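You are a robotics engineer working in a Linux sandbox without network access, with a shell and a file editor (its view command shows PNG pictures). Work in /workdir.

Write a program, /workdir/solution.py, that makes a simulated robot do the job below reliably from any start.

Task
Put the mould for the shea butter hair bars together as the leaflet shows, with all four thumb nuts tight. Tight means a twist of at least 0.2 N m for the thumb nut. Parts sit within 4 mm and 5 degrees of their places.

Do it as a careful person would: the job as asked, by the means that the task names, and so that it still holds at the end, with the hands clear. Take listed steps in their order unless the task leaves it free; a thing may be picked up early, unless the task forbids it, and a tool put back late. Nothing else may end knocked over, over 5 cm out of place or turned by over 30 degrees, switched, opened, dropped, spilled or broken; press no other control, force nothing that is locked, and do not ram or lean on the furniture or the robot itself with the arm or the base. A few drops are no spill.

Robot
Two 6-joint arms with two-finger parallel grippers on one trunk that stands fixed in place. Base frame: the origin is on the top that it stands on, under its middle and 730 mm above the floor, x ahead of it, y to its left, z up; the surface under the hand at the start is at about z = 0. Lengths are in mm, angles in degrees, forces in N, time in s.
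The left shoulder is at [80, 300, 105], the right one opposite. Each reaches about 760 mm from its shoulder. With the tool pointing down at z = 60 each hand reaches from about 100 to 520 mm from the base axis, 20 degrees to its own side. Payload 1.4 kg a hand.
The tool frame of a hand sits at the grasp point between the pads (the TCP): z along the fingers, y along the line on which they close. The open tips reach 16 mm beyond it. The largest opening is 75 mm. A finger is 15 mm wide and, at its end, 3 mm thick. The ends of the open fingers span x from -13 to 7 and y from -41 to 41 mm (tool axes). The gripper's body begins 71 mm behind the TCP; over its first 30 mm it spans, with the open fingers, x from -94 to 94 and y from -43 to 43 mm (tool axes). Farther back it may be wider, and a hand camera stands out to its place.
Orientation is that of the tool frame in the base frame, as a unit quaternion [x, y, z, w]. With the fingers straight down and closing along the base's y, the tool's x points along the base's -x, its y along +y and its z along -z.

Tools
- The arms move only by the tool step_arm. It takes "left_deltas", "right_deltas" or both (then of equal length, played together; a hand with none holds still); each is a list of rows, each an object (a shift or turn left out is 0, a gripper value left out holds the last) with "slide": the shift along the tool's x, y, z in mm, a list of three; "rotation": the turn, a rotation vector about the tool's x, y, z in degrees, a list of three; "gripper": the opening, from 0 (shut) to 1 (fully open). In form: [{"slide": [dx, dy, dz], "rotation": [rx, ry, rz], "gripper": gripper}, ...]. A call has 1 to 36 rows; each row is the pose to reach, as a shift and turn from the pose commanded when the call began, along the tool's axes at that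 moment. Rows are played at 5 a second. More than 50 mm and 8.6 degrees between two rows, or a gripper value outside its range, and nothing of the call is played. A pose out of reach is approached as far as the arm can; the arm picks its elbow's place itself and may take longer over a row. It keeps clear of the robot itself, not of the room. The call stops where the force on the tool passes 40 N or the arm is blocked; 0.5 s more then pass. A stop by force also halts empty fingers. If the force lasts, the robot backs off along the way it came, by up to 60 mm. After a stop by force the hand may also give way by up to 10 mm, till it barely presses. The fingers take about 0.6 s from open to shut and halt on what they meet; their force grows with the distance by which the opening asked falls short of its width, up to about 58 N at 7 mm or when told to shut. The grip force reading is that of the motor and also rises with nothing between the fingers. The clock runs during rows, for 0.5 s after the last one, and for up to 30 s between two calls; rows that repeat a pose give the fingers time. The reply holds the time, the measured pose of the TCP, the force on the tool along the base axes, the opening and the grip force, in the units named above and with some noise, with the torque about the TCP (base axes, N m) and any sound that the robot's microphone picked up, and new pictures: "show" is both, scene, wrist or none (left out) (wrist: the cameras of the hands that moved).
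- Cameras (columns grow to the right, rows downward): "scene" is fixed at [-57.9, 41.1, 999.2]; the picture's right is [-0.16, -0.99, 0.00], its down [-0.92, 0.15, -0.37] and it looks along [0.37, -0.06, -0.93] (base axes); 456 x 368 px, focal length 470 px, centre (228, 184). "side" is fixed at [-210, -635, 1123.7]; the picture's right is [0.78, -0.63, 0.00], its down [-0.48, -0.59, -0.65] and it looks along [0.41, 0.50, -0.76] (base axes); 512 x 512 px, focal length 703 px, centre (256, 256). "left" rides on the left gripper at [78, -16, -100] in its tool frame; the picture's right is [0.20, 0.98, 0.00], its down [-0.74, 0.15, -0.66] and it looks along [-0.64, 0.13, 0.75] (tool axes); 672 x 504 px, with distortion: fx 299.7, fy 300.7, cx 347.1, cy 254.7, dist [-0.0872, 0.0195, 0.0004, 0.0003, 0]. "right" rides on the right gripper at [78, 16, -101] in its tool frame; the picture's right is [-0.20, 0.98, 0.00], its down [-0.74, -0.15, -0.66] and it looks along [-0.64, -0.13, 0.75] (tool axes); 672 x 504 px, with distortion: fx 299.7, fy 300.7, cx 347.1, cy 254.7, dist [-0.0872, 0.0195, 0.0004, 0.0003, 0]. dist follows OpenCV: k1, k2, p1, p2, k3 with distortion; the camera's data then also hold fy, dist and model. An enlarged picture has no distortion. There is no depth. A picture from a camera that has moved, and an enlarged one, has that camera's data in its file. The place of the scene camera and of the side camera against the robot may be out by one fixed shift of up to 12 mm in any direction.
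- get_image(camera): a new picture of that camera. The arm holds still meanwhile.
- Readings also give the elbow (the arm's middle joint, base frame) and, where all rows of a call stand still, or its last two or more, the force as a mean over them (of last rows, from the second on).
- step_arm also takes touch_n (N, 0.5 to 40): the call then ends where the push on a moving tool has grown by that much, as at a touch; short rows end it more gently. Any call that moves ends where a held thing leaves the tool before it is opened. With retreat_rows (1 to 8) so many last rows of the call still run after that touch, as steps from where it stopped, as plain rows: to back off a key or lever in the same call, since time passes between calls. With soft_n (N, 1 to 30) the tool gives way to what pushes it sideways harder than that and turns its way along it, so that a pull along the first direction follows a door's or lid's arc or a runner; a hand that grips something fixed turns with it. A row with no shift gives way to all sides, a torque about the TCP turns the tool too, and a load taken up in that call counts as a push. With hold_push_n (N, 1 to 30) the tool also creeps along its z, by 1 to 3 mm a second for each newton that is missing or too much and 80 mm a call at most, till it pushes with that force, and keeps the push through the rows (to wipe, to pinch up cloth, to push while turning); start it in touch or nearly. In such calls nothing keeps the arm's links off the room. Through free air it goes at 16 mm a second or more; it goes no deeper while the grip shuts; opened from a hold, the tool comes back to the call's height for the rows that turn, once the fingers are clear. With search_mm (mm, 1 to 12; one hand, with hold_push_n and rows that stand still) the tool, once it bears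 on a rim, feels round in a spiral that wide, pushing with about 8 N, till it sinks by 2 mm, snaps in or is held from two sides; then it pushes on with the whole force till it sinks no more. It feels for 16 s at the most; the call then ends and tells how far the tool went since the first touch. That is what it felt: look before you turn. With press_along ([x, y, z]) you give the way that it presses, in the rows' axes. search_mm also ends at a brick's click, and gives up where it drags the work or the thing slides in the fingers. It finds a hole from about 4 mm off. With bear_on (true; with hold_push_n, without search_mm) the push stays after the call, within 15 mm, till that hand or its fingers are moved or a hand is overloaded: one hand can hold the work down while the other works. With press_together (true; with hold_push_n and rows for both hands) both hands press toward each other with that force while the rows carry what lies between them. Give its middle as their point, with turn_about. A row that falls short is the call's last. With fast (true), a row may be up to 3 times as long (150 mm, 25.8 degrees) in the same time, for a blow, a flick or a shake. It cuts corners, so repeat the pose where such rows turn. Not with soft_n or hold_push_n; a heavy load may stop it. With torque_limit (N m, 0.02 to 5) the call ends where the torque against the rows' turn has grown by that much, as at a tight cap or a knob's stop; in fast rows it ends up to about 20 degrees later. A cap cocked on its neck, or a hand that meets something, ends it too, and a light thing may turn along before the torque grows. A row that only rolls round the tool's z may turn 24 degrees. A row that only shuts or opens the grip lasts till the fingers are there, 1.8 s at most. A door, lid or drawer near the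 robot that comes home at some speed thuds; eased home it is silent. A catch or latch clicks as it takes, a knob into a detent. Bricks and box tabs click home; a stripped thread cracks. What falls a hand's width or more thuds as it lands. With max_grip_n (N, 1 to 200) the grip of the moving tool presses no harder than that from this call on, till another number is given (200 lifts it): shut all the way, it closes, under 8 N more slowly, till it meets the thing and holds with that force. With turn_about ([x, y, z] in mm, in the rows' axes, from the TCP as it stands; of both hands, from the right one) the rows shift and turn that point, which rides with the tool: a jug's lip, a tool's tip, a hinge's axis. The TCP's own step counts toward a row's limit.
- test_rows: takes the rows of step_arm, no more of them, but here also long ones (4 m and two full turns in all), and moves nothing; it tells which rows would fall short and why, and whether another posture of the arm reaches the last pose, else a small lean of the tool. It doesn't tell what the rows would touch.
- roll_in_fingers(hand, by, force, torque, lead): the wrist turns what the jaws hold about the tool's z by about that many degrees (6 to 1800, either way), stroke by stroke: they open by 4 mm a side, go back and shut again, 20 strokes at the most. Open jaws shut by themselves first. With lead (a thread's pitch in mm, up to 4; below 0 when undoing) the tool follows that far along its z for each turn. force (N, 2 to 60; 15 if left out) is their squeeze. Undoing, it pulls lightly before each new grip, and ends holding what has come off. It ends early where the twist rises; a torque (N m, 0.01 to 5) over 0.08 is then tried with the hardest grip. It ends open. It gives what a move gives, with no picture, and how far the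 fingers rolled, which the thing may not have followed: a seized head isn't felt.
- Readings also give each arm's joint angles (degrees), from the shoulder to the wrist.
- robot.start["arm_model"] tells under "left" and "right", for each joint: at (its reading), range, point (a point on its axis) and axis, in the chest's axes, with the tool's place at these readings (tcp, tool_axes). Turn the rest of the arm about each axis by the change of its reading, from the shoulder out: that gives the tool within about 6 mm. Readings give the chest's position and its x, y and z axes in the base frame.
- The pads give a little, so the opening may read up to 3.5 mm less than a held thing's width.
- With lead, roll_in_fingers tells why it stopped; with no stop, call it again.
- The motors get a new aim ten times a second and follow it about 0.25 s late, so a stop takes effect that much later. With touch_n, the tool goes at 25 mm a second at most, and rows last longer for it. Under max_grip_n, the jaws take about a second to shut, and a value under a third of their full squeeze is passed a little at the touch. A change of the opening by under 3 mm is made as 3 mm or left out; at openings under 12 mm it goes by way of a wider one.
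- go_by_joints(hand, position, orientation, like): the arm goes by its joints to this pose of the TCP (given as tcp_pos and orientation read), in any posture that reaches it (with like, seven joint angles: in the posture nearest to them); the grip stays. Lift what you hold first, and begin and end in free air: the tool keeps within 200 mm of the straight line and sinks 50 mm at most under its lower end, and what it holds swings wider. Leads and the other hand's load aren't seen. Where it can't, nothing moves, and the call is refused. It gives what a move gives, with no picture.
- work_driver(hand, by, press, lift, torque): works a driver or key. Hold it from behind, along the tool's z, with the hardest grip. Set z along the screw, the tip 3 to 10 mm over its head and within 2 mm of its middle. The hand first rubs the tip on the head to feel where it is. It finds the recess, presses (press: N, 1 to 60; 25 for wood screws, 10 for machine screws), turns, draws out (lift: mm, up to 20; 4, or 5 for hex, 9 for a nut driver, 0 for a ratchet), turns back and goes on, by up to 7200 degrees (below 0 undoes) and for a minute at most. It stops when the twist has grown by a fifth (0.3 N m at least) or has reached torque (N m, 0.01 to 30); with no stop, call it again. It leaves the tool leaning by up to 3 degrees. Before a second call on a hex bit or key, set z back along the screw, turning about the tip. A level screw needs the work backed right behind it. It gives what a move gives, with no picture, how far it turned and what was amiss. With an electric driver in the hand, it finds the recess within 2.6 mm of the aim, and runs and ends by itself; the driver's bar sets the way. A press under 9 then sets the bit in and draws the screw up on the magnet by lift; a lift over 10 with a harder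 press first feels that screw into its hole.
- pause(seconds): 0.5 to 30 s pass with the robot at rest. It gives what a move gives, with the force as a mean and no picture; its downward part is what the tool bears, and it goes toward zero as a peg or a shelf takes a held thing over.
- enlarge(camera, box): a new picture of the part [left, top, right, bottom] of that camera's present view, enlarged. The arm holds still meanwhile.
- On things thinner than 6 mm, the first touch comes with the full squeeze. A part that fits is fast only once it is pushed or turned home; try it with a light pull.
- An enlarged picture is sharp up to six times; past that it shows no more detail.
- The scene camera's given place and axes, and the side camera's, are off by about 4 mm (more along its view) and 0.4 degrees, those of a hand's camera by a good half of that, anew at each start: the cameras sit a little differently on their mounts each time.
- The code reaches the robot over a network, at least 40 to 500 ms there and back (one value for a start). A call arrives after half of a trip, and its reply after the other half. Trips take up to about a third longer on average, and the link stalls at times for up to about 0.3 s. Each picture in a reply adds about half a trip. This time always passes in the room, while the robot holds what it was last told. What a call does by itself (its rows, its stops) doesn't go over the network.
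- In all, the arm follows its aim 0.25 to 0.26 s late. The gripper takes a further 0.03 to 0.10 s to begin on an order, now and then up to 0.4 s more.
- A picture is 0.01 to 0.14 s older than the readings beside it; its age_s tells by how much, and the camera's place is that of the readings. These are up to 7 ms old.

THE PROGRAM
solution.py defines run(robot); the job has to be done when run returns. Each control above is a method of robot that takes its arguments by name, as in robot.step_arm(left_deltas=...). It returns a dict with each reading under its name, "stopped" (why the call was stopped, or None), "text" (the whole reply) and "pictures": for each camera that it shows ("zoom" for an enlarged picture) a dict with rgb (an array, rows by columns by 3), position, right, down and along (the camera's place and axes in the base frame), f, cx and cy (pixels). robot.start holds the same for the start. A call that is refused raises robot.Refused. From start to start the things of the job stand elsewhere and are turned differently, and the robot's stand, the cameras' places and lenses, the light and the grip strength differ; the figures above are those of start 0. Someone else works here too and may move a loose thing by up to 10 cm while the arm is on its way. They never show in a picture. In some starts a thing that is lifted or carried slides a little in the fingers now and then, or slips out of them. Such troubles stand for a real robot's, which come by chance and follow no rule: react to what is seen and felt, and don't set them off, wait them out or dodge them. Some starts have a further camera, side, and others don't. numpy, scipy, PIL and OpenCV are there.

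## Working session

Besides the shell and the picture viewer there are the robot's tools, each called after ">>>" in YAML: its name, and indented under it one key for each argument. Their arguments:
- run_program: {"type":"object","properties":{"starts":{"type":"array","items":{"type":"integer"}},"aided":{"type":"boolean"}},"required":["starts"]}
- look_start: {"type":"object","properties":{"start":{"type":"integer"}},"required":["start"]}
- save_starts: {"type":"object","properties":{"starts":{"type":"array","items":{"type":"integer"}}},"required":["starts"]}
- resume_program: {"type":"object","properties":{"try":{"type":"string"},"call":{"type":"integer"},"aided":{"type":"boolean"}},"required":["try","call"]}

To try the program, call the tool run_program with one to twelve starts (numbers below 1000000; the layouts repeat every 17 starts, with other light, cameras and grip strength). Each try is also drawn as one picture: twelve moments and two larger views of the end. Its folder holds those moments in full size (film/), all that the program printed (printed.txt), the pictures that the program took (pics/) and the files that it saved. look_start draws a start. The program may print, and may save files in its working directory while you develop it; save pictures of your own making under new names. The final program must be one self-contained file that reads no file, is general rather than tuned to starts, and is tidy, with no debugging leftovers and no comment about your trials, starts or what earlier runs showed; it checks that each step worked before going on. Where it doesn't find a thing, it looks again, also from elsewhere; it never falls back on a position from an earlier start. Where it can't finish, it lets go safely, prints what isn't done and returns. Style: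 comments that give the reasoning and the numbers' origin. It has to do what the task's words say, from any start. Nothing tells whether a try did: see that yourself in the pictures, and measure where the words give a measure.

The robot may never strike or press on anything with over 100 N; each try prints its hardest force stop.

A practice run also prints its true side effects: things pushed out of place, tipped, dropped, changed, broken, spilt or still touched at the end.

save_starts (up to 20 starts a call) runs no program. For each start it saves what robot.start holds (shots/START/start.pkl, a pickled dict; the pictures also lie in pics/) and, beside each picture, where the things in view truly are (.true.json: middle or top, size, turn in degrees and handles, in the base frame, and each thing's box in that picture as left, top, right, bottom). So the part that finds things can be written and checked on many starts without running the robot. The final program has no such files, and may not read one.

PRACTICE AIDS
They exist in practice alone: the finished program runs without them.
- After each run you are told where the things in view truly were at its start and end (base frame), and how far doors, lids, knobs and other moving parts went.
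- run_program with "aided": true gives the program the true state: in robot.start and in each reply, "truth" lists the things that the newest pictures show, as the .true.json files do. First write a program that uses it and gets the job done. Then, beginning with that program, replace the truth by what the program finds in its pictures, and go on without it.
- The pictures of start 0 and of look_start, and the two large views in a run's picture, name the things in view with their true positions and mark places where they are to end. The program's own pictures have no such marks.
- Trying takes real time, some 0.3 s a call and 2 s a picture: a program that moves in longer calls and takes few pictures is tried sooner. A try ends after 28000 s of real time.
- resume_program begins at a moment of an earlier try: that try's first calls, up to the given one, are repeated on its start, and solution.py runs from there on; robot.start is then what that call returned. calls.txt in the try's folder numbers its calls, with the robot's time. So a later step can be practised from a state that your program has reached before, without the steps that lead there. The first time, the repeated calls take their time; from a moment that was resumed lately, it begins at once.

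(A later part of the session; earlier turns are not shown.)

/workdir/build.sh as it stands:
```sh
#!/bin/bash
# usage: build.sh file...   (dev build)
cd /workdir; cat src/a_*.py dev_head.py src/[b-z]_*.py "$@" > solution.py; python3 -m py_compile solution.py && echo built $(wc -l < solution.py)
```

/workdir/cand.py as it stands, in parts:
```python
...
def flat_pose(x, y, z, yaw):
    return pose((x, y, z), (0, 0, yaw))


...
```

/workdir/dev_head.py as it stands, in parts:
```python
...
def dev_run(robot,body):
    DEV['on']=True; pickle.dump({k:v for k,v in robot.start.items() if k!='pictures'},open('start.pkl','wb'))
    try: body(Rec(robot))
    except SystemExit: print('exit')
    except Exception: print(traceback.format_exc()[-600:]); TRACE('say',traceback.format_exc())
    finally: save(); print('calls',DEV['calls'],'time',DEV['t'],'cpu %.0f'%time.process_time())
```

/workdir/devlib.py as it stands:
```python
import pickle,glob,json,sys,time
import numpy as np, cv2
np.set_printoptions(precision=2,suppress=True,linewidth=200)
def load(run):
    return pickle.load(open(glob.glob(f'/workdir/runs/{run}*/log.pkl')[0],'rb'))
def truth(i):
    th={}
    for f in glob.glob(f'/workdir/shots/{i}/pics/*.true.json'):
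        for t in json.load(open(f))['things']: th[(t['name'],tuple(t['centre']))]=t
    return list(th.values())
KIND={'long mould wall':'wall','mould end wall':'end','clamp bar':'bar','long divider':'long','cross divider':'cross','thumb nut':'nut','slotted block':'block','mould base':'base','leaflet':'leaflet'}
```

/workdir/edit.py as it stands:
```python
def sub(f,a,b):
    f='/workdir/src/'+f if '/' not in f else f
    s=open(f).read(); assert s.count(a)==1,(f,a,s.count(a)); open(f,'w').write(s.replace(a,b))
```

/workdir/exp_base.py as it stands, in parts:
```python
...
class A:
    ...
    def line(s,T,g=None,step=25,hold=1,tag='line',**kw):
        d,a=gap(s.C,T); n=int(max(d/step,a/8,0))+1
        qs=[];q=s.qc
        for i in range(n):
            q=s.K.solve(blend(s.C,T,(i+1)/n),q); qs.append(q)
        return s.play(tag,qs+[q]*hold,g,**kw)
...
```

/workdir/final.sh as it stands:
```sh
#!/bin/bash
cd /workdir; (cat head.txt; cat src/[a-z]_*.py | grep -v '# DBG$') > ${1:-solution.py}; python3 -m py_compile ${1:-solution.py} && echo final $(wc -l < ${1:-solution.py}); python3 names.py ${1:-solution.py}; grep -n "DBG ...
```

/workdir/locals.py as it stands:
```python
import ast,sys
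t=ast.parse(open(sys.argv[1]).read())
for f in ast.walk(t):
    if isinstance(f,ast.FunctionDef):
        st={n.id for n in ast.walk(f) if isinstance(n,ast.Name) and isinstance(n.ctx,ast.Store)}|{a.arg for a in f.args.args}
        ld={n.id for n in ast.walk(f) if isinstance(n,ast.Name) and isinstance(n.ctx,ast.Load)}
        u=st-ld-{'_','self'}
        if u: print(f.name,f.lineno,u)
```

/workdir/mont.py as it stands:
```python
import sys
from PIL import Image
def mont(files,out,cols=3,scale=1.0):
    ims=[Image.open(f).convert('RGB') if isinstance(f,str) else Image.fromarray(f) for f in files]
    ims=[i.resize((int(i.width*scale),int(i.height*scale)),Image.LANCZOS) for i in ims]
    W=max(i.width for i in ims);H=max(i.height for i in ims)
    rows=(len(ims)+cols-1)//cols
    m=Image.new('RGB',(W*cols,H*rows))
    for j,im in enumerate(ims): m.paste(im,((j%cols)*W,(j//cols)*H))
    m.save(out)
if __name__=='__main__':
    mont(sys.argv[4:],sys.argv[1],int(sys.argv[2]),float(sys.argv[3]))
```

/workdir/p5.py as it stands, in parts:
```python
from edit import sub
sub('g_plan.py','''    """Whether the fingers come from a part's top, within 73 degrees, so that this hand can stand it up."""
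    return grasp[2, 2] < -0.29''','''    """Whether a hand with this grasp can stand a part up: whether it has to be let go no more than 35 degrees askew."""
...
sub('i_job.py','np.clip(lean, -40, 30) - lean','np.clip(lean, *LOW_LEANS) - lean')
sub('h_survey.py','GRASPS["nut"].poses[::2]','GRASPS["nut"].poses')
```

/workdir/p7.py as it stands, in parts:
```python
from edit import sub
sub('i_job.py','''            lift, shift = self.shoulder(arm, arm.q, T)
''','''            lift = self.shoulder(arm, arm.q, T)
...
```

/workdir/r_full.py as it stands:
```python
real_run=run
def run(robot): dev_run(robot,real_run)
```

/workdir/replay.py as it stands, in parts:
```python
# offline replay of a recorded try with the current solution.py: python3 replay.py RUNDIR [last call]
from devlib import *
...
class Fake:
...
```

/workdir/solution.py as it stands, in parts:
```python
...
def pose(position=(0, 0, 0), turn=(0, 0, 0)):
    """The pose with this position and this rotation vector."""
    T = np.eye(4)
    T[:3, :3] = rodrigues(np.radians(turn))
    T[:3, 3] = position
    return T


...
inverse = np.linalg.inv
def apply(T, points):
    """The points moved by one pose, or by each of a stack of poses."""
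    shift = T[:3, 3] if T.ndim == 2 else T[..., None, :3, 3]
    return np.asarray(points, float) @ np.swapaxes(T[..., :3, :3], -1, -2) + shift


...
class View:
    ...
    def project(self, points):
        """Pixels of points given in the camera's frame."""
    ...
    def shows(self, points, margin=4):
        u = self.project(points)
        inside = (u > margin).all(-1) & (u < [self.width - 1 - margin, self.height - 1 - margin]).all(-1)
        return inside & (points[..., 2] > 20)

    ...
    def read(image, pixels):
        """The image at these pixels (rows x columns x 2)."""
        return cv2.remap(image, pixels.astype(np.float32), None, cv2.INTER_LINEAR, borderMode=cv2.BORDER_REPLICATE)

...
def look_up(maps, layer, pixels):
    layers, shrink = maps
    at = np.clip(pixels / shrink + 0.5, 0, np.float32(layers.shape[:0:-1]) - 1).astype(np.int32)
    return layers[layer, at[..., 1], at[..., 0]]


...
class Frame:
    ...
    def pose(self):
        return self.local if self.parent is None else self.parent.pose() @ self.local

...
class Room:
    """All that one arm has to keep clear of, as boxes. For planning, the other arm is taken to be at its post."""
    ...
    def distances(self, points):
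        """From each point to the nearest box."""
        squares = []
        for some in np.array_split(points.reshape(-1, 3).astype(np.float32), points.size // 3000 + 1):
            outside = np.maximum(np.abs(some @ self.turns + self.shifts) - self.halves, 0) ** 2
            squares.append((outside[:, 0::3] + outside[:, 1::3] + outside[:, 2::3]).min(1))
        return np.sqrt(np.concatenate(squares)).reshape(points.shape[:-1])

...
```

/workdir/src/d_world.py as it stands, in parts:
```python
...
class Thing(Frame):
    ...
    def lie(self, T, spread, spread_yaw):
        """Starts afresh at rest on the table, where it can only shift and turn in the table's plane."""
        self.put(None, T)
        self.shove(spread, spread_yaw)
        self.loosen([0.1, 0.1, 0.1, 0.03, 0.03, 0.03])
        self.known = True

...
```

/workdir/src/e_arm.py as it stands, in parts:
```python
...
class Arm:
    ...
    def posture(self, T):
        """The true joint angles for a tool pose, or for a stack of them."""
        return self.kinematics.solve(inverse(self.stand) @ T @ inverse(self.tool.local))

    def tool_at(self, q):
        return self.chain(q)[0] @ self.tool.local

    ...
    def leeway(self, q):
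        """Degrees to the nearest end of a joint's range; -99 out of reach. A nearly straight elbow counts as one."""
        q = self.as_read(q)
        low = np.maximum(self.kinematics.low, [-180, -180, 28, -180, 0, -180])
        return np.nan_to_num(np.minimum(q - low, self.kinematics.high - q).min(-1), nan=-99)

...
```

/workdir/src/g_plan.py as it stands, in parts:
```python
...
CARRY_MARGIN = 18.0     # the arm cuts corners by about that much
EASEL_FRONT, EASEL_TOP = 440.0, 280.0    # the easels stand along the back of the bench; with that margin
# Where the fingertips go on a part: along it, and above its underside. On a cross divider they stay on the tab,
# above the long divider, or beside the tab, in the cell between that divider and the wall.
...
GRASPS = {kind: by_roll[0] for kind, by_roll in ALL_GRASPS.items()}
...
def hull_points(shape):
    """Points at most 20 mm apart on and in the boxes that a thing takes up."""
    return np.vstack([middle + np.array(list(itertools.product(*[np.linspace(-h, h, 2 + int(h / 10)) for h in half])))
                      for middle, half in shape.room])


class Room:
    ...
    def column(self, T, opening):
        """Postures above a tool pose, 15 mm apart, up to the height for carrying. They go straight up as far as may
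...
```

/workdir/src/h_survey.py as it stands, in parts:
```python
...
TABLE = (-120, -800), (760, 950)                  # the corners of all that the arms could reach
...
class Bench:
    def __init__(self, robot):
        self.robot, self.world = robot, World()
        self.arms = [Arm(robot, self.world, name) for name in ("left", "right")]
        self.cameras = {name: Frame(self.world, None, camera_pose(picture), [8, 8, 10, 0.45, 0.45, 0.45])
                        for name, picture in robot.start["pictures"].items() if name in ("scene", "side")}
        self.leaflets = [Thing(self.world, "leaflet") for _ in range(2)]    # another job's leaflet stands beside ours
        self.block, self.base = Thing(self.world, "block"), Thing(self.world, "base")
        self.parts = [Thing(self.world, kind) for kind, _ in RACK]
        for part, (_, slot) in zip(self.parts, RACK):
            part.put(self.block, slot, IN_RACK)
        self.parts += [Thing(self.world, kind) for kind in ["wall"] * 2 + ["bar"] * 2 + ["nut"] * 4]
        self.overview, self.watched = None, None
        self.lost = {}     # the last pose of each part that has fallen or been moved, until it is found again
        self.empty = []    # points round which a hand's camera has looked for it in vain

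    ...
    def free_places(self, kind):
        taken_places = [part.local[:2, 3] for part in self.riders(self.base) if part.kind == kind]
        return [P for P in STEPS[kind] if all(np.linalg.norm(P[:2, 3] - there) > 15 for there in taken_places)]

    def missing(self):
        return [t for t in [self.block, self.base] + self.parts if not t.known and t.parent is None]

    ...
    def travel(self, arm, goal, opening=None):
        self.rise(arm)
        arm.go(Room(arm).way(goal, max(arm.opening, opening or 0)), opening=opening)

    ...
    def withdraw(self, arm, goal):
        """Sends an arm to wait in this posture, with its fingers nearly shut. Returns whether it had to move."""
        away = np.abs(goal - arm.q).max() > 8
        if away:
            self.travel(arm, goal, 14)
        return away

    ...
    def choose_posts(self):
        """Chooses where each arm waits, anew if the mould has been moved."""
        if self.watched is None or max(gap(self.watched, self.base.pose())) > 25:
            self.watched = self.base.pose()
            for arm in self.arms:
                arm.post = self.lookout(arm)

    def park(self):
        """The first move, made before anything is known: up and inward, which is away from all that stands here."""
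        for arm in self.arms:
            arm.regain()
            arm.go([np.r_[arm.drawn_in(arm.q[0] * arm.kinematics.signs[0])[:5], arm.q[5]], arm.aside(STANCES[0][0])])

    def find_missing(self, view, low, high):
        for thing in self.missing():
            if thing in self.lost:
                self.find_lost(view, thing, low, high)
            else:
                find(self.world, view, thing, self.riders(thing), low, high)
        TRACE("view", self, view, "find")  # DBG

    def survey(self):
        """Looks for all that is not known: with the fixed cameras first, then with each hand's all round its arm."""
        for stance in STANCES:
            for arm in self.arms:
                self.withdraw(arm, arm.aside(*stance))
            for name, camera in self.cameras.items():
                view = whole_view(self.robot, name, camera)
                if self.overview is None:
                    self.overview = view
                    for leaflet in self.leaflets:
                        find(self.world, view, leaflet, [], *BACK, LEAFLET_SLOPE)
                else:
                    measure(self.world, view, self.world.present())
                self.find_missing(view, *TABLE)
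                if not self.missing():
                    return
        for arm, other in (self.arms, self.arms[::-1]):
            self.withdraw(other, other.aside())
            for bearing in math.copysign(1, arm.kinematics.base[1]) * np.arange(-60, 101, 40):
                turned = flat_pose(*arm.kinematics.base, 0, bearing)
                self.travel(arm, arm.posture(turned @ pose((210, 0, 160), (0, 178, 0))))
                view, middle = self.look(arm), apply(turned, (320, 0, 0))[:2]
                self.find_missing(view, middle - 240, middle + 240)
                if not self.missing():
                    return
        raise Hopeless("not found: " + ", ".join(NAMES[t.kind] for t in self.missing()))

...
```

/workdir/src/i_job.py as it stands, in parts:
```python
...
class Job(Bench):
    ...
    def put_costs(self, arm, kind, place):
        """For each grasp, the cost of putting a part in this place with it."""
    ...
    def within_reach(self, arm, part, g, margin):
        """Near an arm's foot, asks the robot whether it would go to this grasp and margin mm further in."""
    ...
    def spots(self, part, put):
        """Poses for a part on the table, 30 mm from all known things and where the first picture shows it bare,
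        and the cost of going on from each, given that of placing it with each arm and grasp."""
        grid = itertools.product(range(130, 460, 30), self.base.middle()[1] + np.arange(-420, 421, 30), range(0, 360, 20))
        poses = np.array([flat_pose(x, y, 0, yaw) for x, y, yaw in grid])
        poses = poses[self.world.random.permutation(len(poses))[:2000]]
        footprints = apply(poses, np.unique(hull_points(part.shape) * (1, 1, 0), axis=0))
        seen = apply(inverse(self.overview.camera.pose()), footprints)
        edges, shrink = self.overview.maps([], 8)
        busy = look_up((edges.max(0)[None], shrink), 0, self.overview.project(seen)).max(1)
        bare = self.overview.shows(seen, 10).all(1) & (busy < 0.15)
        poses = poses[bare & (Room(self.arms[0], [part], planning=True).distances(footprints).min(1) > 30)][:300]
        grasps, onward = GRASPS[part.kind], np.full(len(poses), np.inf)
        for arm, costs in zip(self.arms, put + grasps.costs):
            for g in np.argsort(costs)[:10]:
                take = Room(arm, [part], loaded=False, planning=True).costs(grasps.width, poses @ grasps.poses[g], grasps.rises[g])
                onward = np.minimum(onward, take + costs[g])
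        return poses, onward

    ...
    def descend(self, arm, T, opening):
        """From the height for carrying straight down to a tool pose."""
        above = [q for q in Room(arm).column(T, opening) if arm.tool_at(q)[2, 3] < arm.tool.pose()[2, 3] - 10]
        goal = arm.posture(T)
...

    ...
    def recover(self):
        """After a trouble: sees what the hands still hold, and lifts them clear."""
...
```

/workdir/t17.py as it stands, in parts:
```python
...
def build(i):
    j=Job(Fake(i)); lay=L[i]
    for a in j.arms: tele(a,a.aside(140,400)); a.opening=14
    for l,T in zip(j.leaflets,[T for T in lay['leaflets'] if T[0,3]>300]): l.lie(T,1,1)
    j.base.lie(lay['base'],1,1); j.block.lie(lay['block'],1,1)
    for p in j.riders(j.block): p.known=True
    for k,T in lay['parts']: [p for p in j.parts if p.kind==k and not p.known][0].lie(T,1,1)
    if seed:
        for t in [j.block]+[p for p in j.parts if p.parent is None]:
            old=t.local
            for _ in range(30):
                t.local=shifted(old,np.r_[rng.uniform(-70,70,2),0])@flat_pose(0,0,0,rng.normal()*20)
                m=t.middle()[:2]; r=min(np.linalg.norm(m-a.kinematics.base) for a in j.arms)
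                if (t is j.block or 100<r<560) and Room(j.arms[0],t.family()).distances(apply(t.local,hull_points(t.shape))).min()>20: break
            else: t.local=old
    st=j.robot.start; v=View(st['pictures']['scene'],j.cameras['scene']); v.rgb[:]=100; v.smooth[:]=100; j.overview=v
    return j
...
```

```bash
cd /workdir; python3 - <<'E'
from edit import sub
sub('i_job.py','''        """Poses for a part on the table, 30 mm from all known things and where the first picture shows it bare,
        and the cost of going on from each, given that of placing it with each arm and grasp."""''',
'''        """Poses for a part on the table, clear of all known things and where the first picture shows no others,
        and the cost of going on from each, given that of placing it with each arm and grasp."""''')
sub('i_job.py','''        busy = look_up((edges.max(0)[None], shrink), 0, self.overview.project(seen)).max(1)
        bare = self.overview.shows(seen, 10).all(1) & (busy < 0.15)
        poses = poses[bare & (Room(self.arms[0], [part], planning=True).distances(footprints).min(1) > 30)][:300]
''','''        plain = look_up((edges.max(0)[None], shrink), 0, self.overview.project(seen)) < 0.15
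        ours = self.first_room.distances(footprints) < 45    # a wall hides that much of the table behind it
        bare = (self.overview.shows(seen, 10) & (plain | ours)).all(1)
        gaps = bare * Room(self.arms[0], [part], planning=True).distances(footprints).min(1)
        poses = poses[gaps > (30 if (gaps > 30).sum() > 10 else 15)][:300]
''')
sub('h_survey.py','''        self.overview, self.watched = None, None
''','''        self.overview, self.first_room, self.watched = None, None, None
''')
sub('h_survey.py','''                self.find_missing(view, *TABLE)
                if not self.missing():
                    return
        for arm, other''','''                self.find_missing(view, *TABLE)
                self.first_room = self.first_room or Room(self.arms[0])    # the things that the overview shows
                if not self.missing():
                    return
        for arm, other''')
E
./build.sh r_full.py
cat > t39.py <<'E'
import sys
from replay import *
exec(open('solution.py').read())
for d in sys.argv[1:]:
    F=Fake(d); j=Job(F); j.park(); j.survey(); j.choose_posts(); out=[]
    im=j.overview.rgb.copy()
    for part in [p for p in j.parts if p.kind=='wall']+[p for p in j.parts if p.kind=='bar'][:1]:
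        t0=time.time()
        put=np.min([[j.put_costs(e,part.kind,P) for e in j.arms] for P in j.free_places(part.kind)],0)
        spots,onward=j.spots(part,put); out.append((part.kind,len(spots),int(np.isfinite(onward).sum()),round(time.time()-t0,1)))
        for T in spots:
            u=j.overview.project(apply(inverse(j.overview.camera.pose())@T,[(-part.shape.size[0]/2,0,0),(part.shape.size[0]/2,0,0)])).astype(int)
            cv2.line(im,tuple(u[0]),tuple(u[1]),(255,0,0) if part.kind=='wall' else (0,0,255),1)
    cv2.imwrite('v/sp_%s.jpg'%d.split('start')[1],im[...,::-1]); print(d,out,flush=True)
E
(OMP_NUM_THREADS=1 python3 t39.py runs/023_start{0,1,2,4,5,7} > a.txt 2>&1 &) ; OMP_NUM_THREADS=1 python3 t39.py runs/023_start{9,10,11,12,13,14} > b.txt 2>&1; sleep 6; cat a.txt b.txt; python3 mont.py v/m.png 3 0.7 v/sp_{0,1,2,4,5,7,9,10,11,12,13,14}.jpg
```

```text
built 2680
runs/023_start0 [('wall', 20, 18, 0.2), ('wall', 17, 14, 0.2), ('bar', 54, 54, 0.3)]
runs/023_start1 [('wall', 49, 47, 0.3), ('wall', 46, 46, 0.4), ('bar', 103, 103, 0.4)]
runs/023_start2 [('wall', 51, 49, 0.4), ('wall', 38, 31, 0.3), ('bar', 50, 49, 0.3)]
runs/023_start4 [('wall', 52, 51, 0.3), ('wall', 27, 27, 0.3), ('bar', 161, 159, 0.4)]
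runs/023_start5 [('wall', 24, 24, 0.3), ('wall', 24, 24, 0.3), ('bar', 51, 51, 0.4)]
runs/023_start7 [('wall', 34, 33, 0.2), ('wall', 36, 36, 0.2), ('bar', 136, 131, 0.3)]
runs/023_start9 [('wall', 52, 48, 0.3), ('wall', 60, 50, 0.3), ('bar', 88, 77, 0.3)]
runs/023_start10 [('wall', 18, 18, 0.2), ('wall', 22, 22, 0.2), ('bar', 49, 46, 0.3)]
runs/023_start11 [('wall', 51, 50, 0.4), ('wall', 31, 30, 0.4), ('bar', 46, 46, 0.5)]
runs/023_start12 [('wall', 43, 43, 0.4), ('wall', 21, 19, 0.3), ('bar', 68, 64, 0.3)]
runs/023_start13 [('wall', 36, 34, 0.3), ('wall', 49, 48, 0.2), ('bar', 51, 51, 0.2)]
runs/023_start14 [('wall', 12, 11, 0.2), ('wall', 19, 18, 0.2), ('bar', 25, 23, 0.2)]
```

View /workdir/v/m.png

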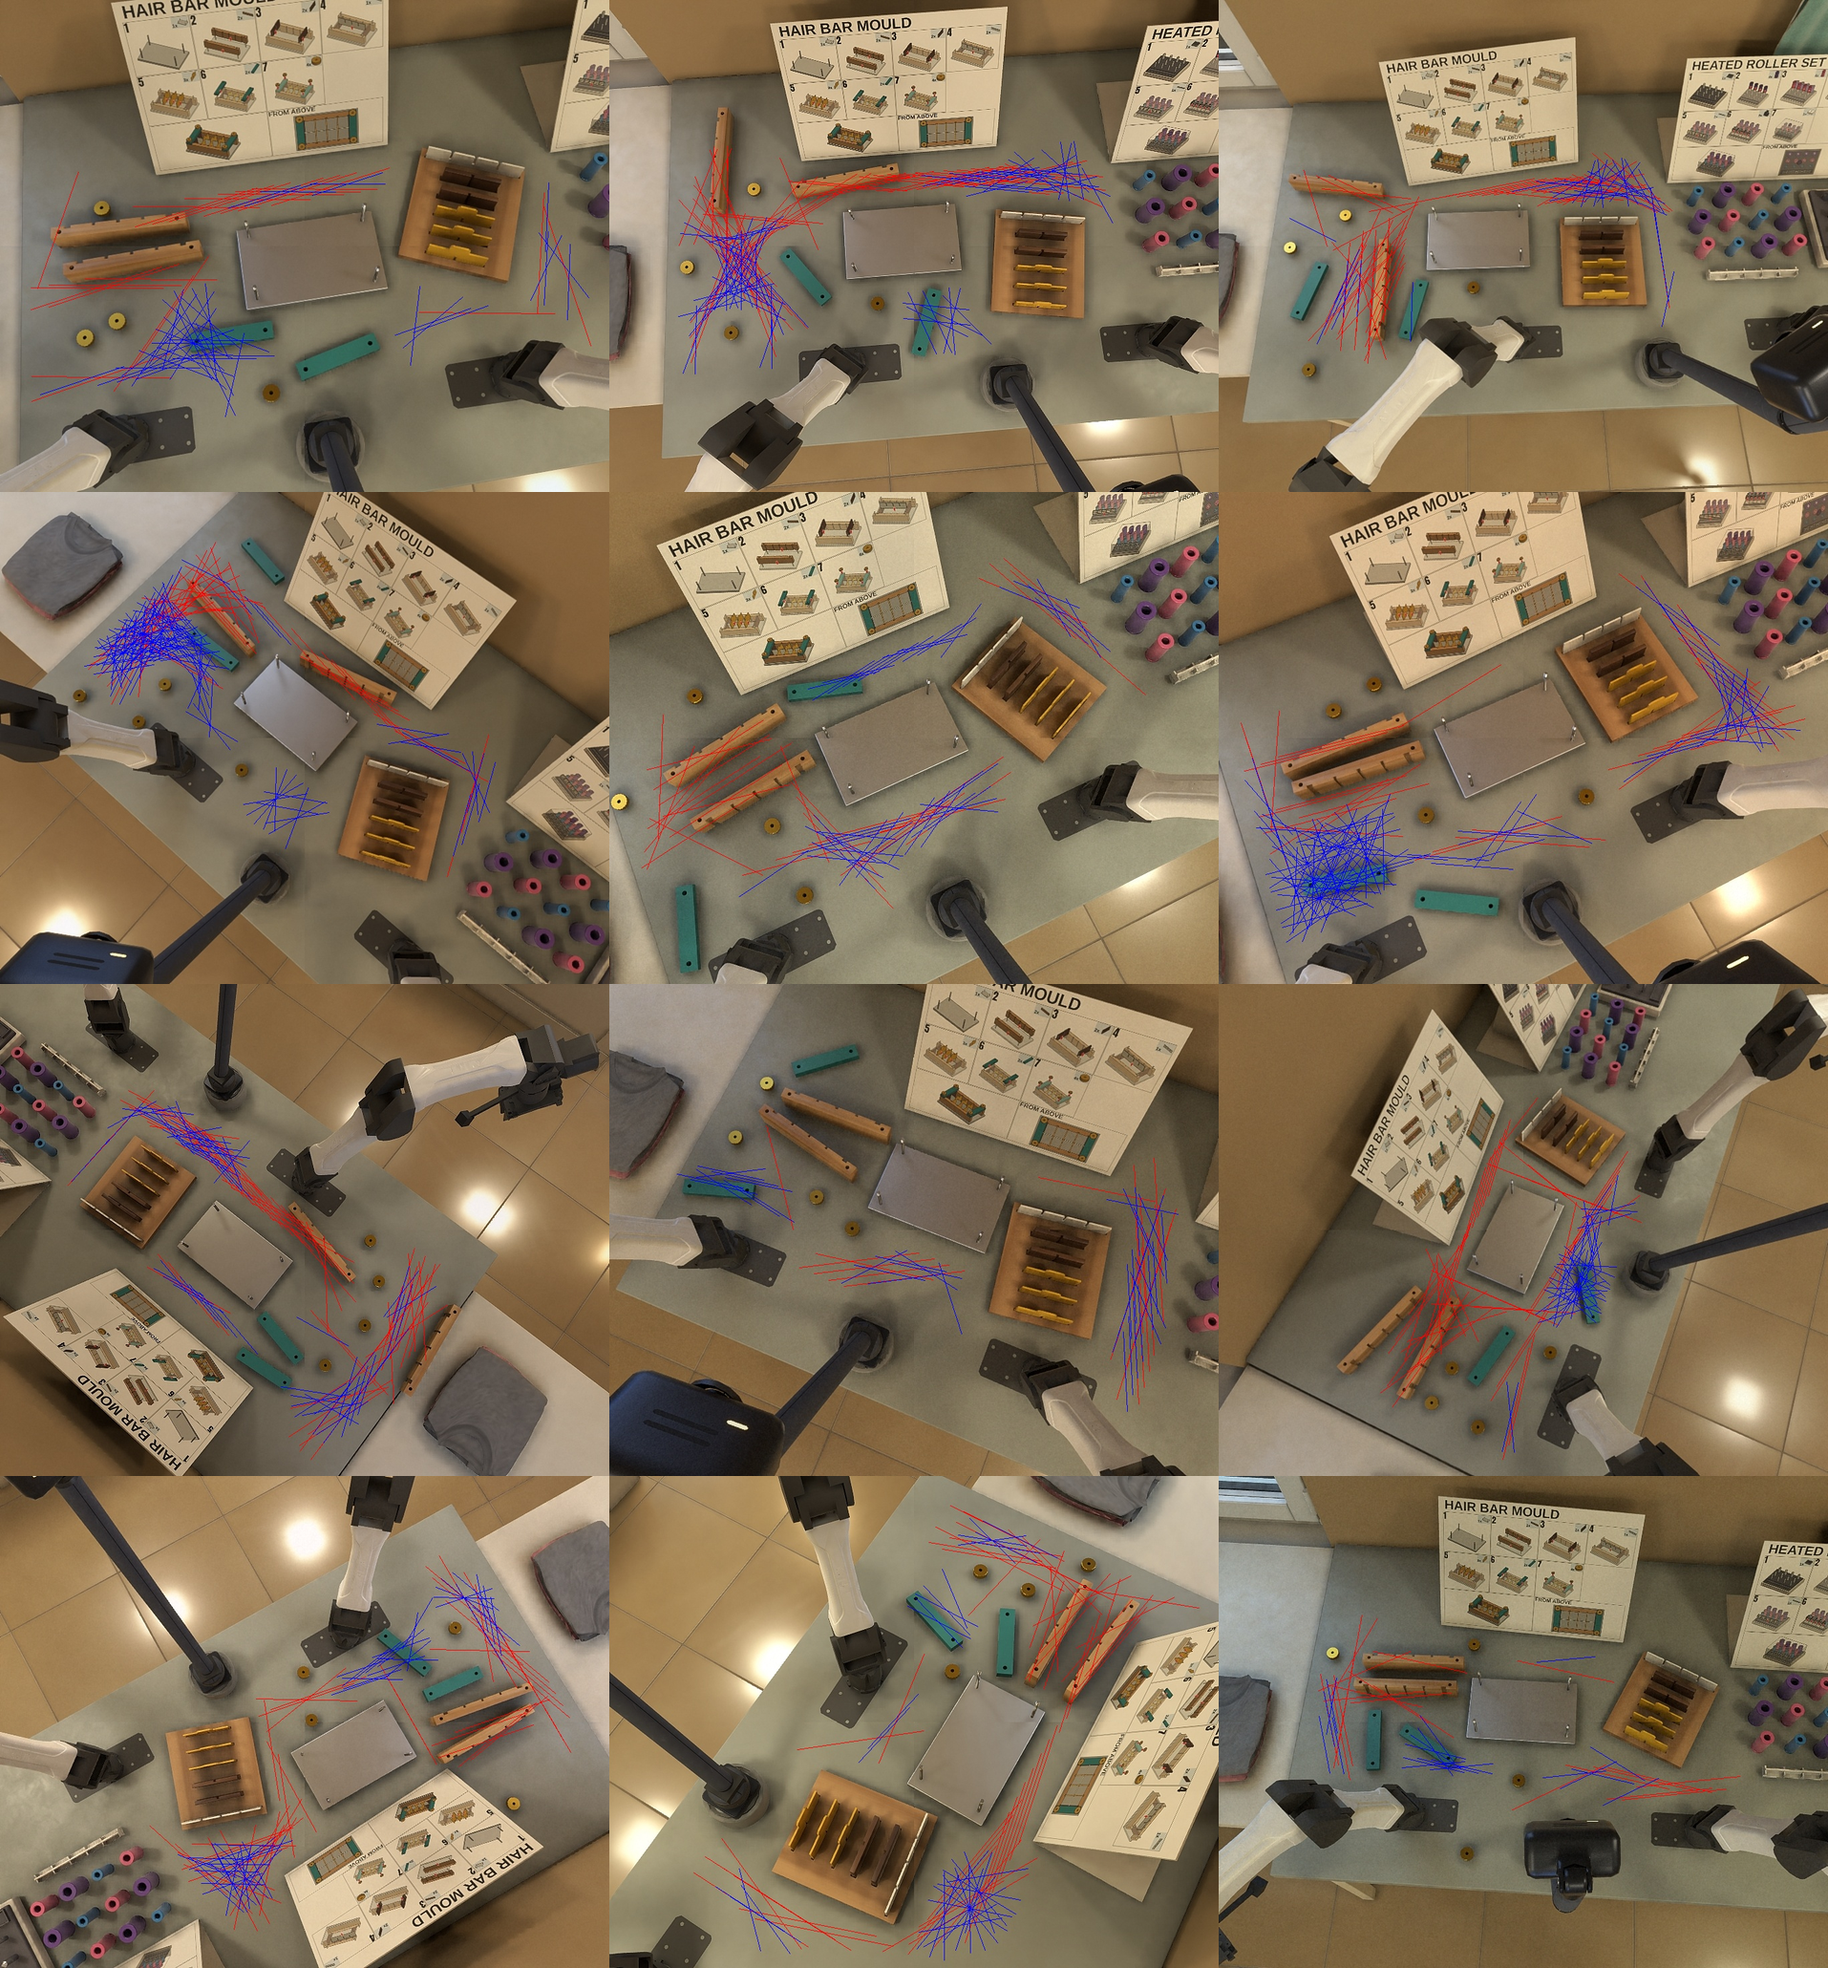

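```bash
cd /workdir; python3 - <<'E'
from edit import sub
sub('i_job.py','''        footprints = apply(poses, np.unique(hull_points(part.shape) * (1, 1, 0), axis=0))
        seen = apply(inverse(self.overview.camera.pose()), footprints)
''','''        footprint = np.unique(hull_points(part.shape) * (1, 1, 0), axis=0)
        around = apply(poses, np.vstack([footprint, footprint * (1 + 50 / part.shape.size)]))    # 25 mm for the fingers
        seen = apply(inverse(self.overview.camera.pose()), around)
''')
sub('i_job.py','''self.first_room.distances(footprints) < 45''','''self.first_room.distances(around) < 45''')
sub('i_job.py','''planning=True).distances(footprints).min(1)
''','''planning=True).distances(apply(poses, footprint)).min(1)
''')
sub('i_job.py','''        poses = poses[self.world.random.permutation(len(poses))[:2000]]
''','''        poses = poses[self.world.random.permutation(len(poses))[:4000]]
''')
E
./build.sh r_full.py
(OMP_NUM_THREADS=1 python3 t39.py runs/023_start{0,1,2,4,5,7} > a.txt 2>&1 &) ; OMP_NUM_THREADS=1 python3 t39.py runs/023_start{9,10,11,12,13,14} > b.txt 2>&1; sleep 6; cat a.txt b.txt; python3 mont.py v/m.png 3 0.55 v/sp_{0,5,7,9,10,14}.jpg; grep -n "def spots" -A26 src/i_job.py
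```

```text
built 2681
runs/023_start0 [('wall', 24, 23, 0.3), ('wall', 25, 21, 0.3), ('bar', 108, 104, 0.4)]
runs/023_start1 [('wall', 62, 60, 0.3), ('wall', 66, 66, 0.3), ('bar', 153, 153, 0.5)]
runs/023_start2 [('wall', 85, 84, 0.5), ('wall', 58, 53, 0.5), ('bar', 76, 76, 0.5)]
runs/023_start4 [('wall', 49, 49, 0.4), ('wall', 43, 43, 0.4), ('bar', 180, 178, 0.6)]
runs/023_start5 [('wall', 25, 25, 0.3), ('wall', 21, 21, 0.3), ('bar', 67, 66, 0.4)]
runs/023_start7 [('wall', 24, 23, 0.3), ('wall', 26, 25, 0.3), ('bar', 174, 168, 0.5)]
runs/023_start9 [('wall', 82, 76, 0.5), ('wall', 80, 72, 0.4), ('bar', 96, 86, 0.4)]
runs/023_start10 [('wall', 17, 17, 0.3), ('wall', 17, 17, 0.3), ('bar', 43, 38, 0.3)]
runs/023_start11 [('wall', 68, 67, 0.5), ('wall', 52, 51, 0.6), ('bar', 59, 59, 0.5)]
runs/023_start12 [('wall', 32, 32, 0.4), ('wall', 22, 20, 0.4), ('bar', 90, 85, 0.5)]
runs/023_start13 [('wall', 47, 46, 0.7), ('wall', 58, 58, 0.7), ('bar', 49, 49, 0.5)]
runs/023_start14 [('wall', 9, 8, 0.3), ('wall', 14, 14, 0.3), ('bar', 30, 28, 0.3)]
100:    def spots(self, part, put):
101-        """Poses for a part on the table, clear of all known things and where the first picture shows no others,
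102-        and the cost of going on from each, given that of placing it with each arm and grasp."""
103-        grid = itertools.product(range(130, 460, 30), self.base.middle()[1] + np.arange(-420, 421, 30), range(0, 360, 20))
104-        poses = np.array([flat_pose(x, y, 0, yaw) for x, y, yaw in grid])
105-        poses = poses[self.world.random.permutation(len(poses))[:4000]]
106-        footprint = np.unique(hull_points(part.shape) * (1, 1, 0), axis=0)
107-        around = apply(poses, np.vstack([footprint, footprint * (1 + 50 / part.shape.size)]))    # 25 mm for the fingers
108-        seen = apply(inverse(self.overview.camera.pose()), around)
109-        edges, shrink = self.overview.maps([], 8)
110-        plain = look_up((edges.max(0)[None], shrink), 0, self.overview.project(seen)) < 0.15
111-        ours = self.first_room.distances(around) < 45    # a wall hides that much of the table behind it
112-        bare = (self.overview.shows(seen, 10) & (plain | ours)).all(1)
113-        gaps = bare * Room(self.arms[0], [part], planning=True).distances(apply(poses, footprint)).min(1)
114-        poses = poses[gaps > (30 if (gaps > 30).sum() > 10 else 15)][:300]
115-        grasps, onward = GRASPS[part.kind], np.full(len(poses), np.inf)
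116-        for arm, costs in zip(self.arms, put + grasps.costs):
117-            for g in np.argsort(costs)[:10]:
118-                take = Room(arm, [part], loaded=False, planning=True).costs(grasps.width, poses @ grasps.poses[g], grasps.rises[g])
119-                onward = np.minimum(onward, take + costs[g])
120-        return poses, onward
121-
122-    def steer(self, arm, point, shift, yaw):
123-        """Shifts a point that rides with the hand a little, level, and turns it. The wrist's joints do it finest."""
124-        J = jacobian(arm.links, point)[[0, 1, 5], 3:] * np.c_[[1, 1, 2]]
125-        arm.nudge(np.r_[0, 0, 0, np.linalg.solve(J.T @ J + 0.02 * np.eye(3), J.T @ (*shift[:2], 2 * yaw))])
126-
```

View /workdir/v/m.png

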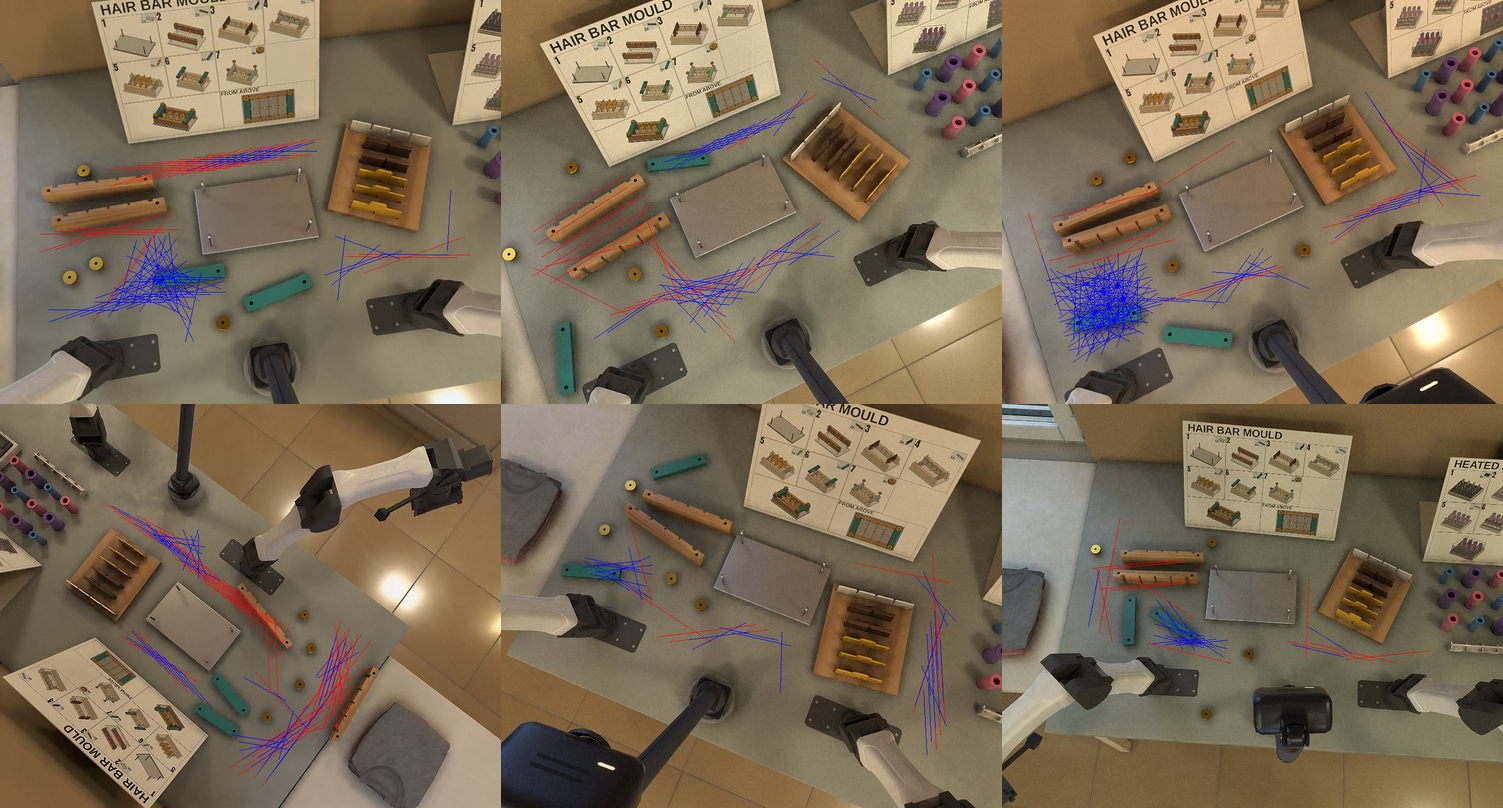

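```bash
cd /workdir; sed -i "s/j.overview=v/j.overview=v; j.first_room=Room(j.arms[0])/" t17.py
cat > r_allow.py <<'E'
def run(robot):
    def body(robot):
        j=Job(robot); j.park(); j.survey(); j.choose_posts()
        for a in j.arms: j.withdraw(a,a.post)
        nut=[p for p in j.parts if p.kind=='nut'][0]; G=GRASPS['nut']
        for arm,xy in ((j.arms[0],(170,130)),(j.arms[1],(170,-130))):
            nut.lie(flat_pose(*xy,0,0),1,1); out=[]
            for g in np.flatnonzero(G.final):
                if arm.leeway(arm.posture(nut.pose()@G.poses[g]))>3:
                    ok=j.within_reach(arm,nut,g,0); t=DEV['replies'][-1][2]['text']
                    out.append((int(arm.posture(nut.pose()@G.poses[g])[5]),ok,'end' if 'its end' in t else 'body' if 'body' in t else ''))
            print(arm.name,int(arm.q[5]),out)
        # the spot where the right hand got stuck
        arm=j.arms[1]; q=np.array([78.6,46.5,58.7,76.1,77.8,98.0]); T=arm.tool_at(q); print(T[:3,3])
        nut.lie(flat_pose(*T[:2,3],0,0),1,1)
        print([(j.within_reach(arm,nut,g,0)) for g in np.flatnonzero(G.final) if arm.leeway(arm.posture(nut.pose()@G.poses[g]))>3])
        nut.known=False
        j.travel(arm,Room(arm).column(T,40)[-1],40)
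        try: j.descend(arm,T,40); print('got down')
        except Trouble as e: print(e,arm.tool.pose()[:3,3])
        for _ in range(3):
            try: j.recover(); print('rose',arm.tool.pose()[:3,3]); break
            except Trouble as e: print(e)
    dev_run(robot,body)
E
./build.sh r_allow.py
```

```text
built 2703
```

>>> run_program:
  starts: [13,9]

```text
start 13: the program ran to its end; ended at 78 s after 50 calls; force stops 0; side effects: none; picture: runs/024_start13/film.png
truly, at the start (base frame, mm): long mould wall middle [324.0, 543.0, 23.0], turned -90.0 degrees; mould end wall middle [229.0, 37.0, 28.0], turned -82.0 degrees; clamp bar middle [113.0, 459.0, 7.0], turned 159.0 degrees; long mould wall middle [405.0, 548.0, 23.0], turned -95.0 degrees; mould end wall middle [264.0, 42.0, 28.0], turned -82.0 degrees; clamp bar middle [248.0, 486.0, 7.0], turned -65.0 degrees; long divider middle [300.0, 47.0, 27.0], turned -82.0 degrees; cross divider middle [122.0, 22.0, 35.0], turned -82.0 degrees; cross divider middle [157.0, 27.0, 35.0], turned -82.0 degrees; cross divider middle [193.0, 32.0, 35.0], turned -82.0 degrees; thumb nut middle [233.0, 603.0, 8.0], turned -58.0 degrees; thumb nut middle [307.0, 711.0, 8.0], turned 128.0 degrees; thumb nut middle [194.0, 383.0, 8.0], turned 146.0 degrees; thumb nut middle [136.0, 594.0, 8.0], turned -76.0 degrees; large hair roller middle [385.0, -299.0, 31.0], turned 180.0 degrees; small hair roller middle [385.0, -231.0, 31.0], turned -180.0 degrees
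truly, at the end (base frame, mm): long mould wall middle [324.0, 543.0, 23.0], turned -90.0 degrees; mould end wall middle [229.0, 37.0, 28.0], turned -82.0 degrees; clamp bar middle [113.0, 459.0, 7.0], turned 159.0 degrees; long mould wall middle [405.0, 548.0, 23.0], turned -95.0 degrees; mould end wall middle [264.0, 42.0, 28.0], turned -82.0 degrees; clamp bar middle [248.0, 486.0, 7.0], turned -65.0 degrees; long divider middle [300.0, 47.0, 27.0], turned -82.0 degrees; cross divider middle [122.0, 22.0, 35.0], turned -82.0 degrees; cross divider middle [157.0, 27.0, 35.0], turned -82.0 degrees; cross divider middle [193.0, 32.0, 35.0], turned -82.0 degrees; thumb nut middle [233.0, 603.0, 8.0], turned -58.0 degrees; thumb nut middle [307.0, 711.0, 8.0], turned 128.0 degrees; thumb nut middle [194.0, 383.0, 8.0], turned 146.0 degrees; thumb nut middle [136.0, 594.0, 8.0], turned -76.0 degrees; slotted block middle [211.0, 34.0, 8.0], turned 8.0 degrees; mould base middle [301.0, 280.0, 40.0], turned -90.0 degrees
left 108 [(47, True, ''), (65, True, ''), (84, True, ''), (104, True, ''), (-112, False, 'end'), (-91, True, ''), (-72, True, ''), (-54, True, ''), (-36, True, ''), (-19, True, ''), (-3, True, ''), (13, True, ''), (30, True, '')]
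right -30 [(47, True, ''), (30, True, ''), (13, True, ''), (-3, True, ''), (-19, True, ''), (-36, True, ''), (-54, True, ''), (-72, True, ''), (-91, True, ''), (-112, True, ''), (104, True, ''), (84, True, ''), (65, True, '')]
[ 74.6 170.6  52.9]
[False, False, False, True, False, False, False, False]
the right arm stopped: it fell short [ 74.6 167.5  69.9]
rose [ 74.4 167.9 147.1]
calls 50 time 77.5 cpu 10

start 9: the program ran to its end; ended at 67 s after 51 calls; force stops 0; side effects: none; picture: runs/024_start9/film.png
truly, at the start (base frame, mm): long mould wall middle [195.0, 760.0, 23.0], turned 6.0 degrees; mould end wall middle [346.0, 5.0, 28.0], turned -86.0 degrees; clamp bar middle [384.0, 483.0, 7.0], turned 79.0 degrees; long mould wall middle [157.0, 422.0, 23.0], turned -103.0 degrees; mould end wall middle [382.0, 8.0, 28.0], turned -86.0 degrees; clamp bar middle [459.0, 496.0, 7.0], turned 96.0 degrees; long divider middle [418.0, 10.0, 27.0], turned -86.0 degrees; cross divider middle [238.0, -3.0, 35.0], turned -86.0 degrees; cross divider middle [274.0, 0.0, 35.0], turned -86.0 degrees; cross divider middle [310.0, 3.0, 35.0], turned -86.0 degrees; thumb nut middle [243.0, 615.0, 8.0], turned 111.0 degrees; thumb nut middle [80.0, 508.0, 8.0], turned 164.0 degrees; thumb nut middle [143.0, 581.0, 8.0], turned -179.0 degrees; thumb nut middle [368.0, 599.0, 8.0], turned 108.0 degrees; large hair roller middle [385.0, -299.0, 31.0], turned 180.0 degrees; small hair roller middle [385.0, -231.0, 31.0], turned -180.0 degrees
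truly, at the end (base frame, mm): long mould wall middle [195.0, 760.0, 23.0], turned 6.0 degrees; mould end wall middle [346.0, 5.0, 28.0], turned -86.0 degrees; clamp bar middle [384.0, 483.0, 7.0], turned 79.0 degrees; long mould wall middle [157.0, 422.0, 23.0], turned -103.0 degrees; mould end wall middle [382.0, 8.0, 28.0], turned -86.0 degrees; clamp bar middle [459.0, 496.0, 7.0], turned 96.0 degrees; long divider middle [418.0, 10.0, 27.0], turned -86.0 degrees; cross divider middle [238.0, -3.0, 35.0], turned -86.0 degrees; cross divider middle [274.0, 0.0, 35.0], turned -86.0 degrees; cross divider middle [310.0, 3.0, 35.0], turned -86.0 degrees; thumb nut middle [243.0, 615.0, 8.0], turned 111.0 degrees; thumb nut middle [80.0, 508.0, 8.0], turned 164.0 degrees; thumb nut middle [143.0, 581.0, 8.0], turned -179.0 degrees; thumb nut middle [368.0, 599.0, 8.0], turned 108.0 degrees; mould base middle [301.0, 280.0, 40.0], turned -90.0 degrees; slotted block middle [328.0, 4.0, 8.0], turned 4.0 degrees
left 98 [(47, True, ''), (65, True, ''), (84, True, ''), (104, True, ''), (-112, True, ''), (-91, True, ''), (-72, True, ''), (-54, True, ''), (-36, True, ''), (-19, True, ''), (-3, True, ''), (13, True, ''), (30, True, '')]
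right -63 [(47, True, ''), (30, True, ''), (13, True, ''), (-3, True, ''), (-19, True, ''), (-36, True, ''), (-54, True, ''), (-72, True, ''), (-91, True, ''), (-112, True, ''), (104, True, ''), (84, True, ''), (65, True, '')]
[ 74.7 170.8  52.8]
[False, False, False, True, False, False, False, False]
the right arm stopped: it fell short [ 73.4 169.5  71.9]
rose [ 70.8 169.9 148.2]
calls 51 time 66.7 cpu 9
```

```bash
cd /workdir; python3 - <<'E'
from edit import sub
sub('g_plan.py','''EASEL_FRONT, EASEL_TOP = 440.0, 280.0    # the easels stand along the back of the bench; with that margin
''','''# An easel at the back of the bench: its board at the height for carrying, and its top, with some room to spare.
EASEL_FRONT, EASEL_TOP = 440.0, 280.0
''')
E
./build.sh r_full.py; OMP_NUM_THREADS=1 timeout 200 python3 t19.py 3 3 7 10 | cut -c1-250; ./final.sh; python3 locals.py solution.py; cat head.txt; cat src/j_run.py; diff <(cat old/src_021/*.py) <(cat src/*.py) | grep -c '^[<>]'; cp -r src old/src_025; cp solution.py old/final_025.py
```

```text
built 2682
3 7s 189MB wL:5.8/20 wL>:6.6 wL:2.8/20 eR:0.5 eR:1.1 lR:1.3 cR:2.3/10 cR:2.4/10 cR:2.6/10 bR:2.9 bL:3.7 nL:3.4(240) nR:4.9(248) nL>:8.9 nR:3.2(242) nR:13.1(100)
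7 6s 226MB wL:2.2/10 wL:3.6/20 eR:1.0 eR:1.5/10 lR:1.8 cR:2.5/10 cR:2.6/10 cR:2.9/10 bL:6.9/-30 bL:13.3/20 nR:2.6(246) nL:4.7(240) nL:13.4(88) nL>:16.1/-30 nR:3.8(242)
10 4s 256MB wL:1.9/10 wL:2.7/20 eR:0.8 eR:2.3/10 lR:1.6 cR:2.8/10 cR:3.1/10 cR:3.8 bL:5.0/10 bL:6.2/-30 nL:2.8(244) nR:3.3(244) nL:4.1(240) nR:4.9(240)
final 2586
unused globals ['finger_solids', 'Grasps', 'run']
unused methods []
unread attrs []
"""Puts the mould for the shea butter hair bars together in the leaflet's order: two long walls onto the base's studs,
two end walls, the long divider, three cross dividers, two clamp bars, and four thumb nuts, turned tight.

The parts go in with about 1.4 mm of play, while the arms are some millimetres and degrees off their readings. So
nothing is done by the readings alone. Every part has a model of its edges and its colour; each picture is matched
against those models, and one Kalman filter keeps the poses of all things, the cameras and the errors of the arms.
One hand carries a part while the other's camera watches the mould, and each step is checked in a picture before
the next begins. A part that has been moved or has fallen is looked for and taken up again.
"""


def run(robot):
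    job = Job(robot)
    try:
        job.park()
        job.assemble()
    except (Trouble, Hopeless) as reason:
        print(reason)
        TRACE("say", "HOPELESS", reason)  # DBG
    finally:
        job.finish()
174
```

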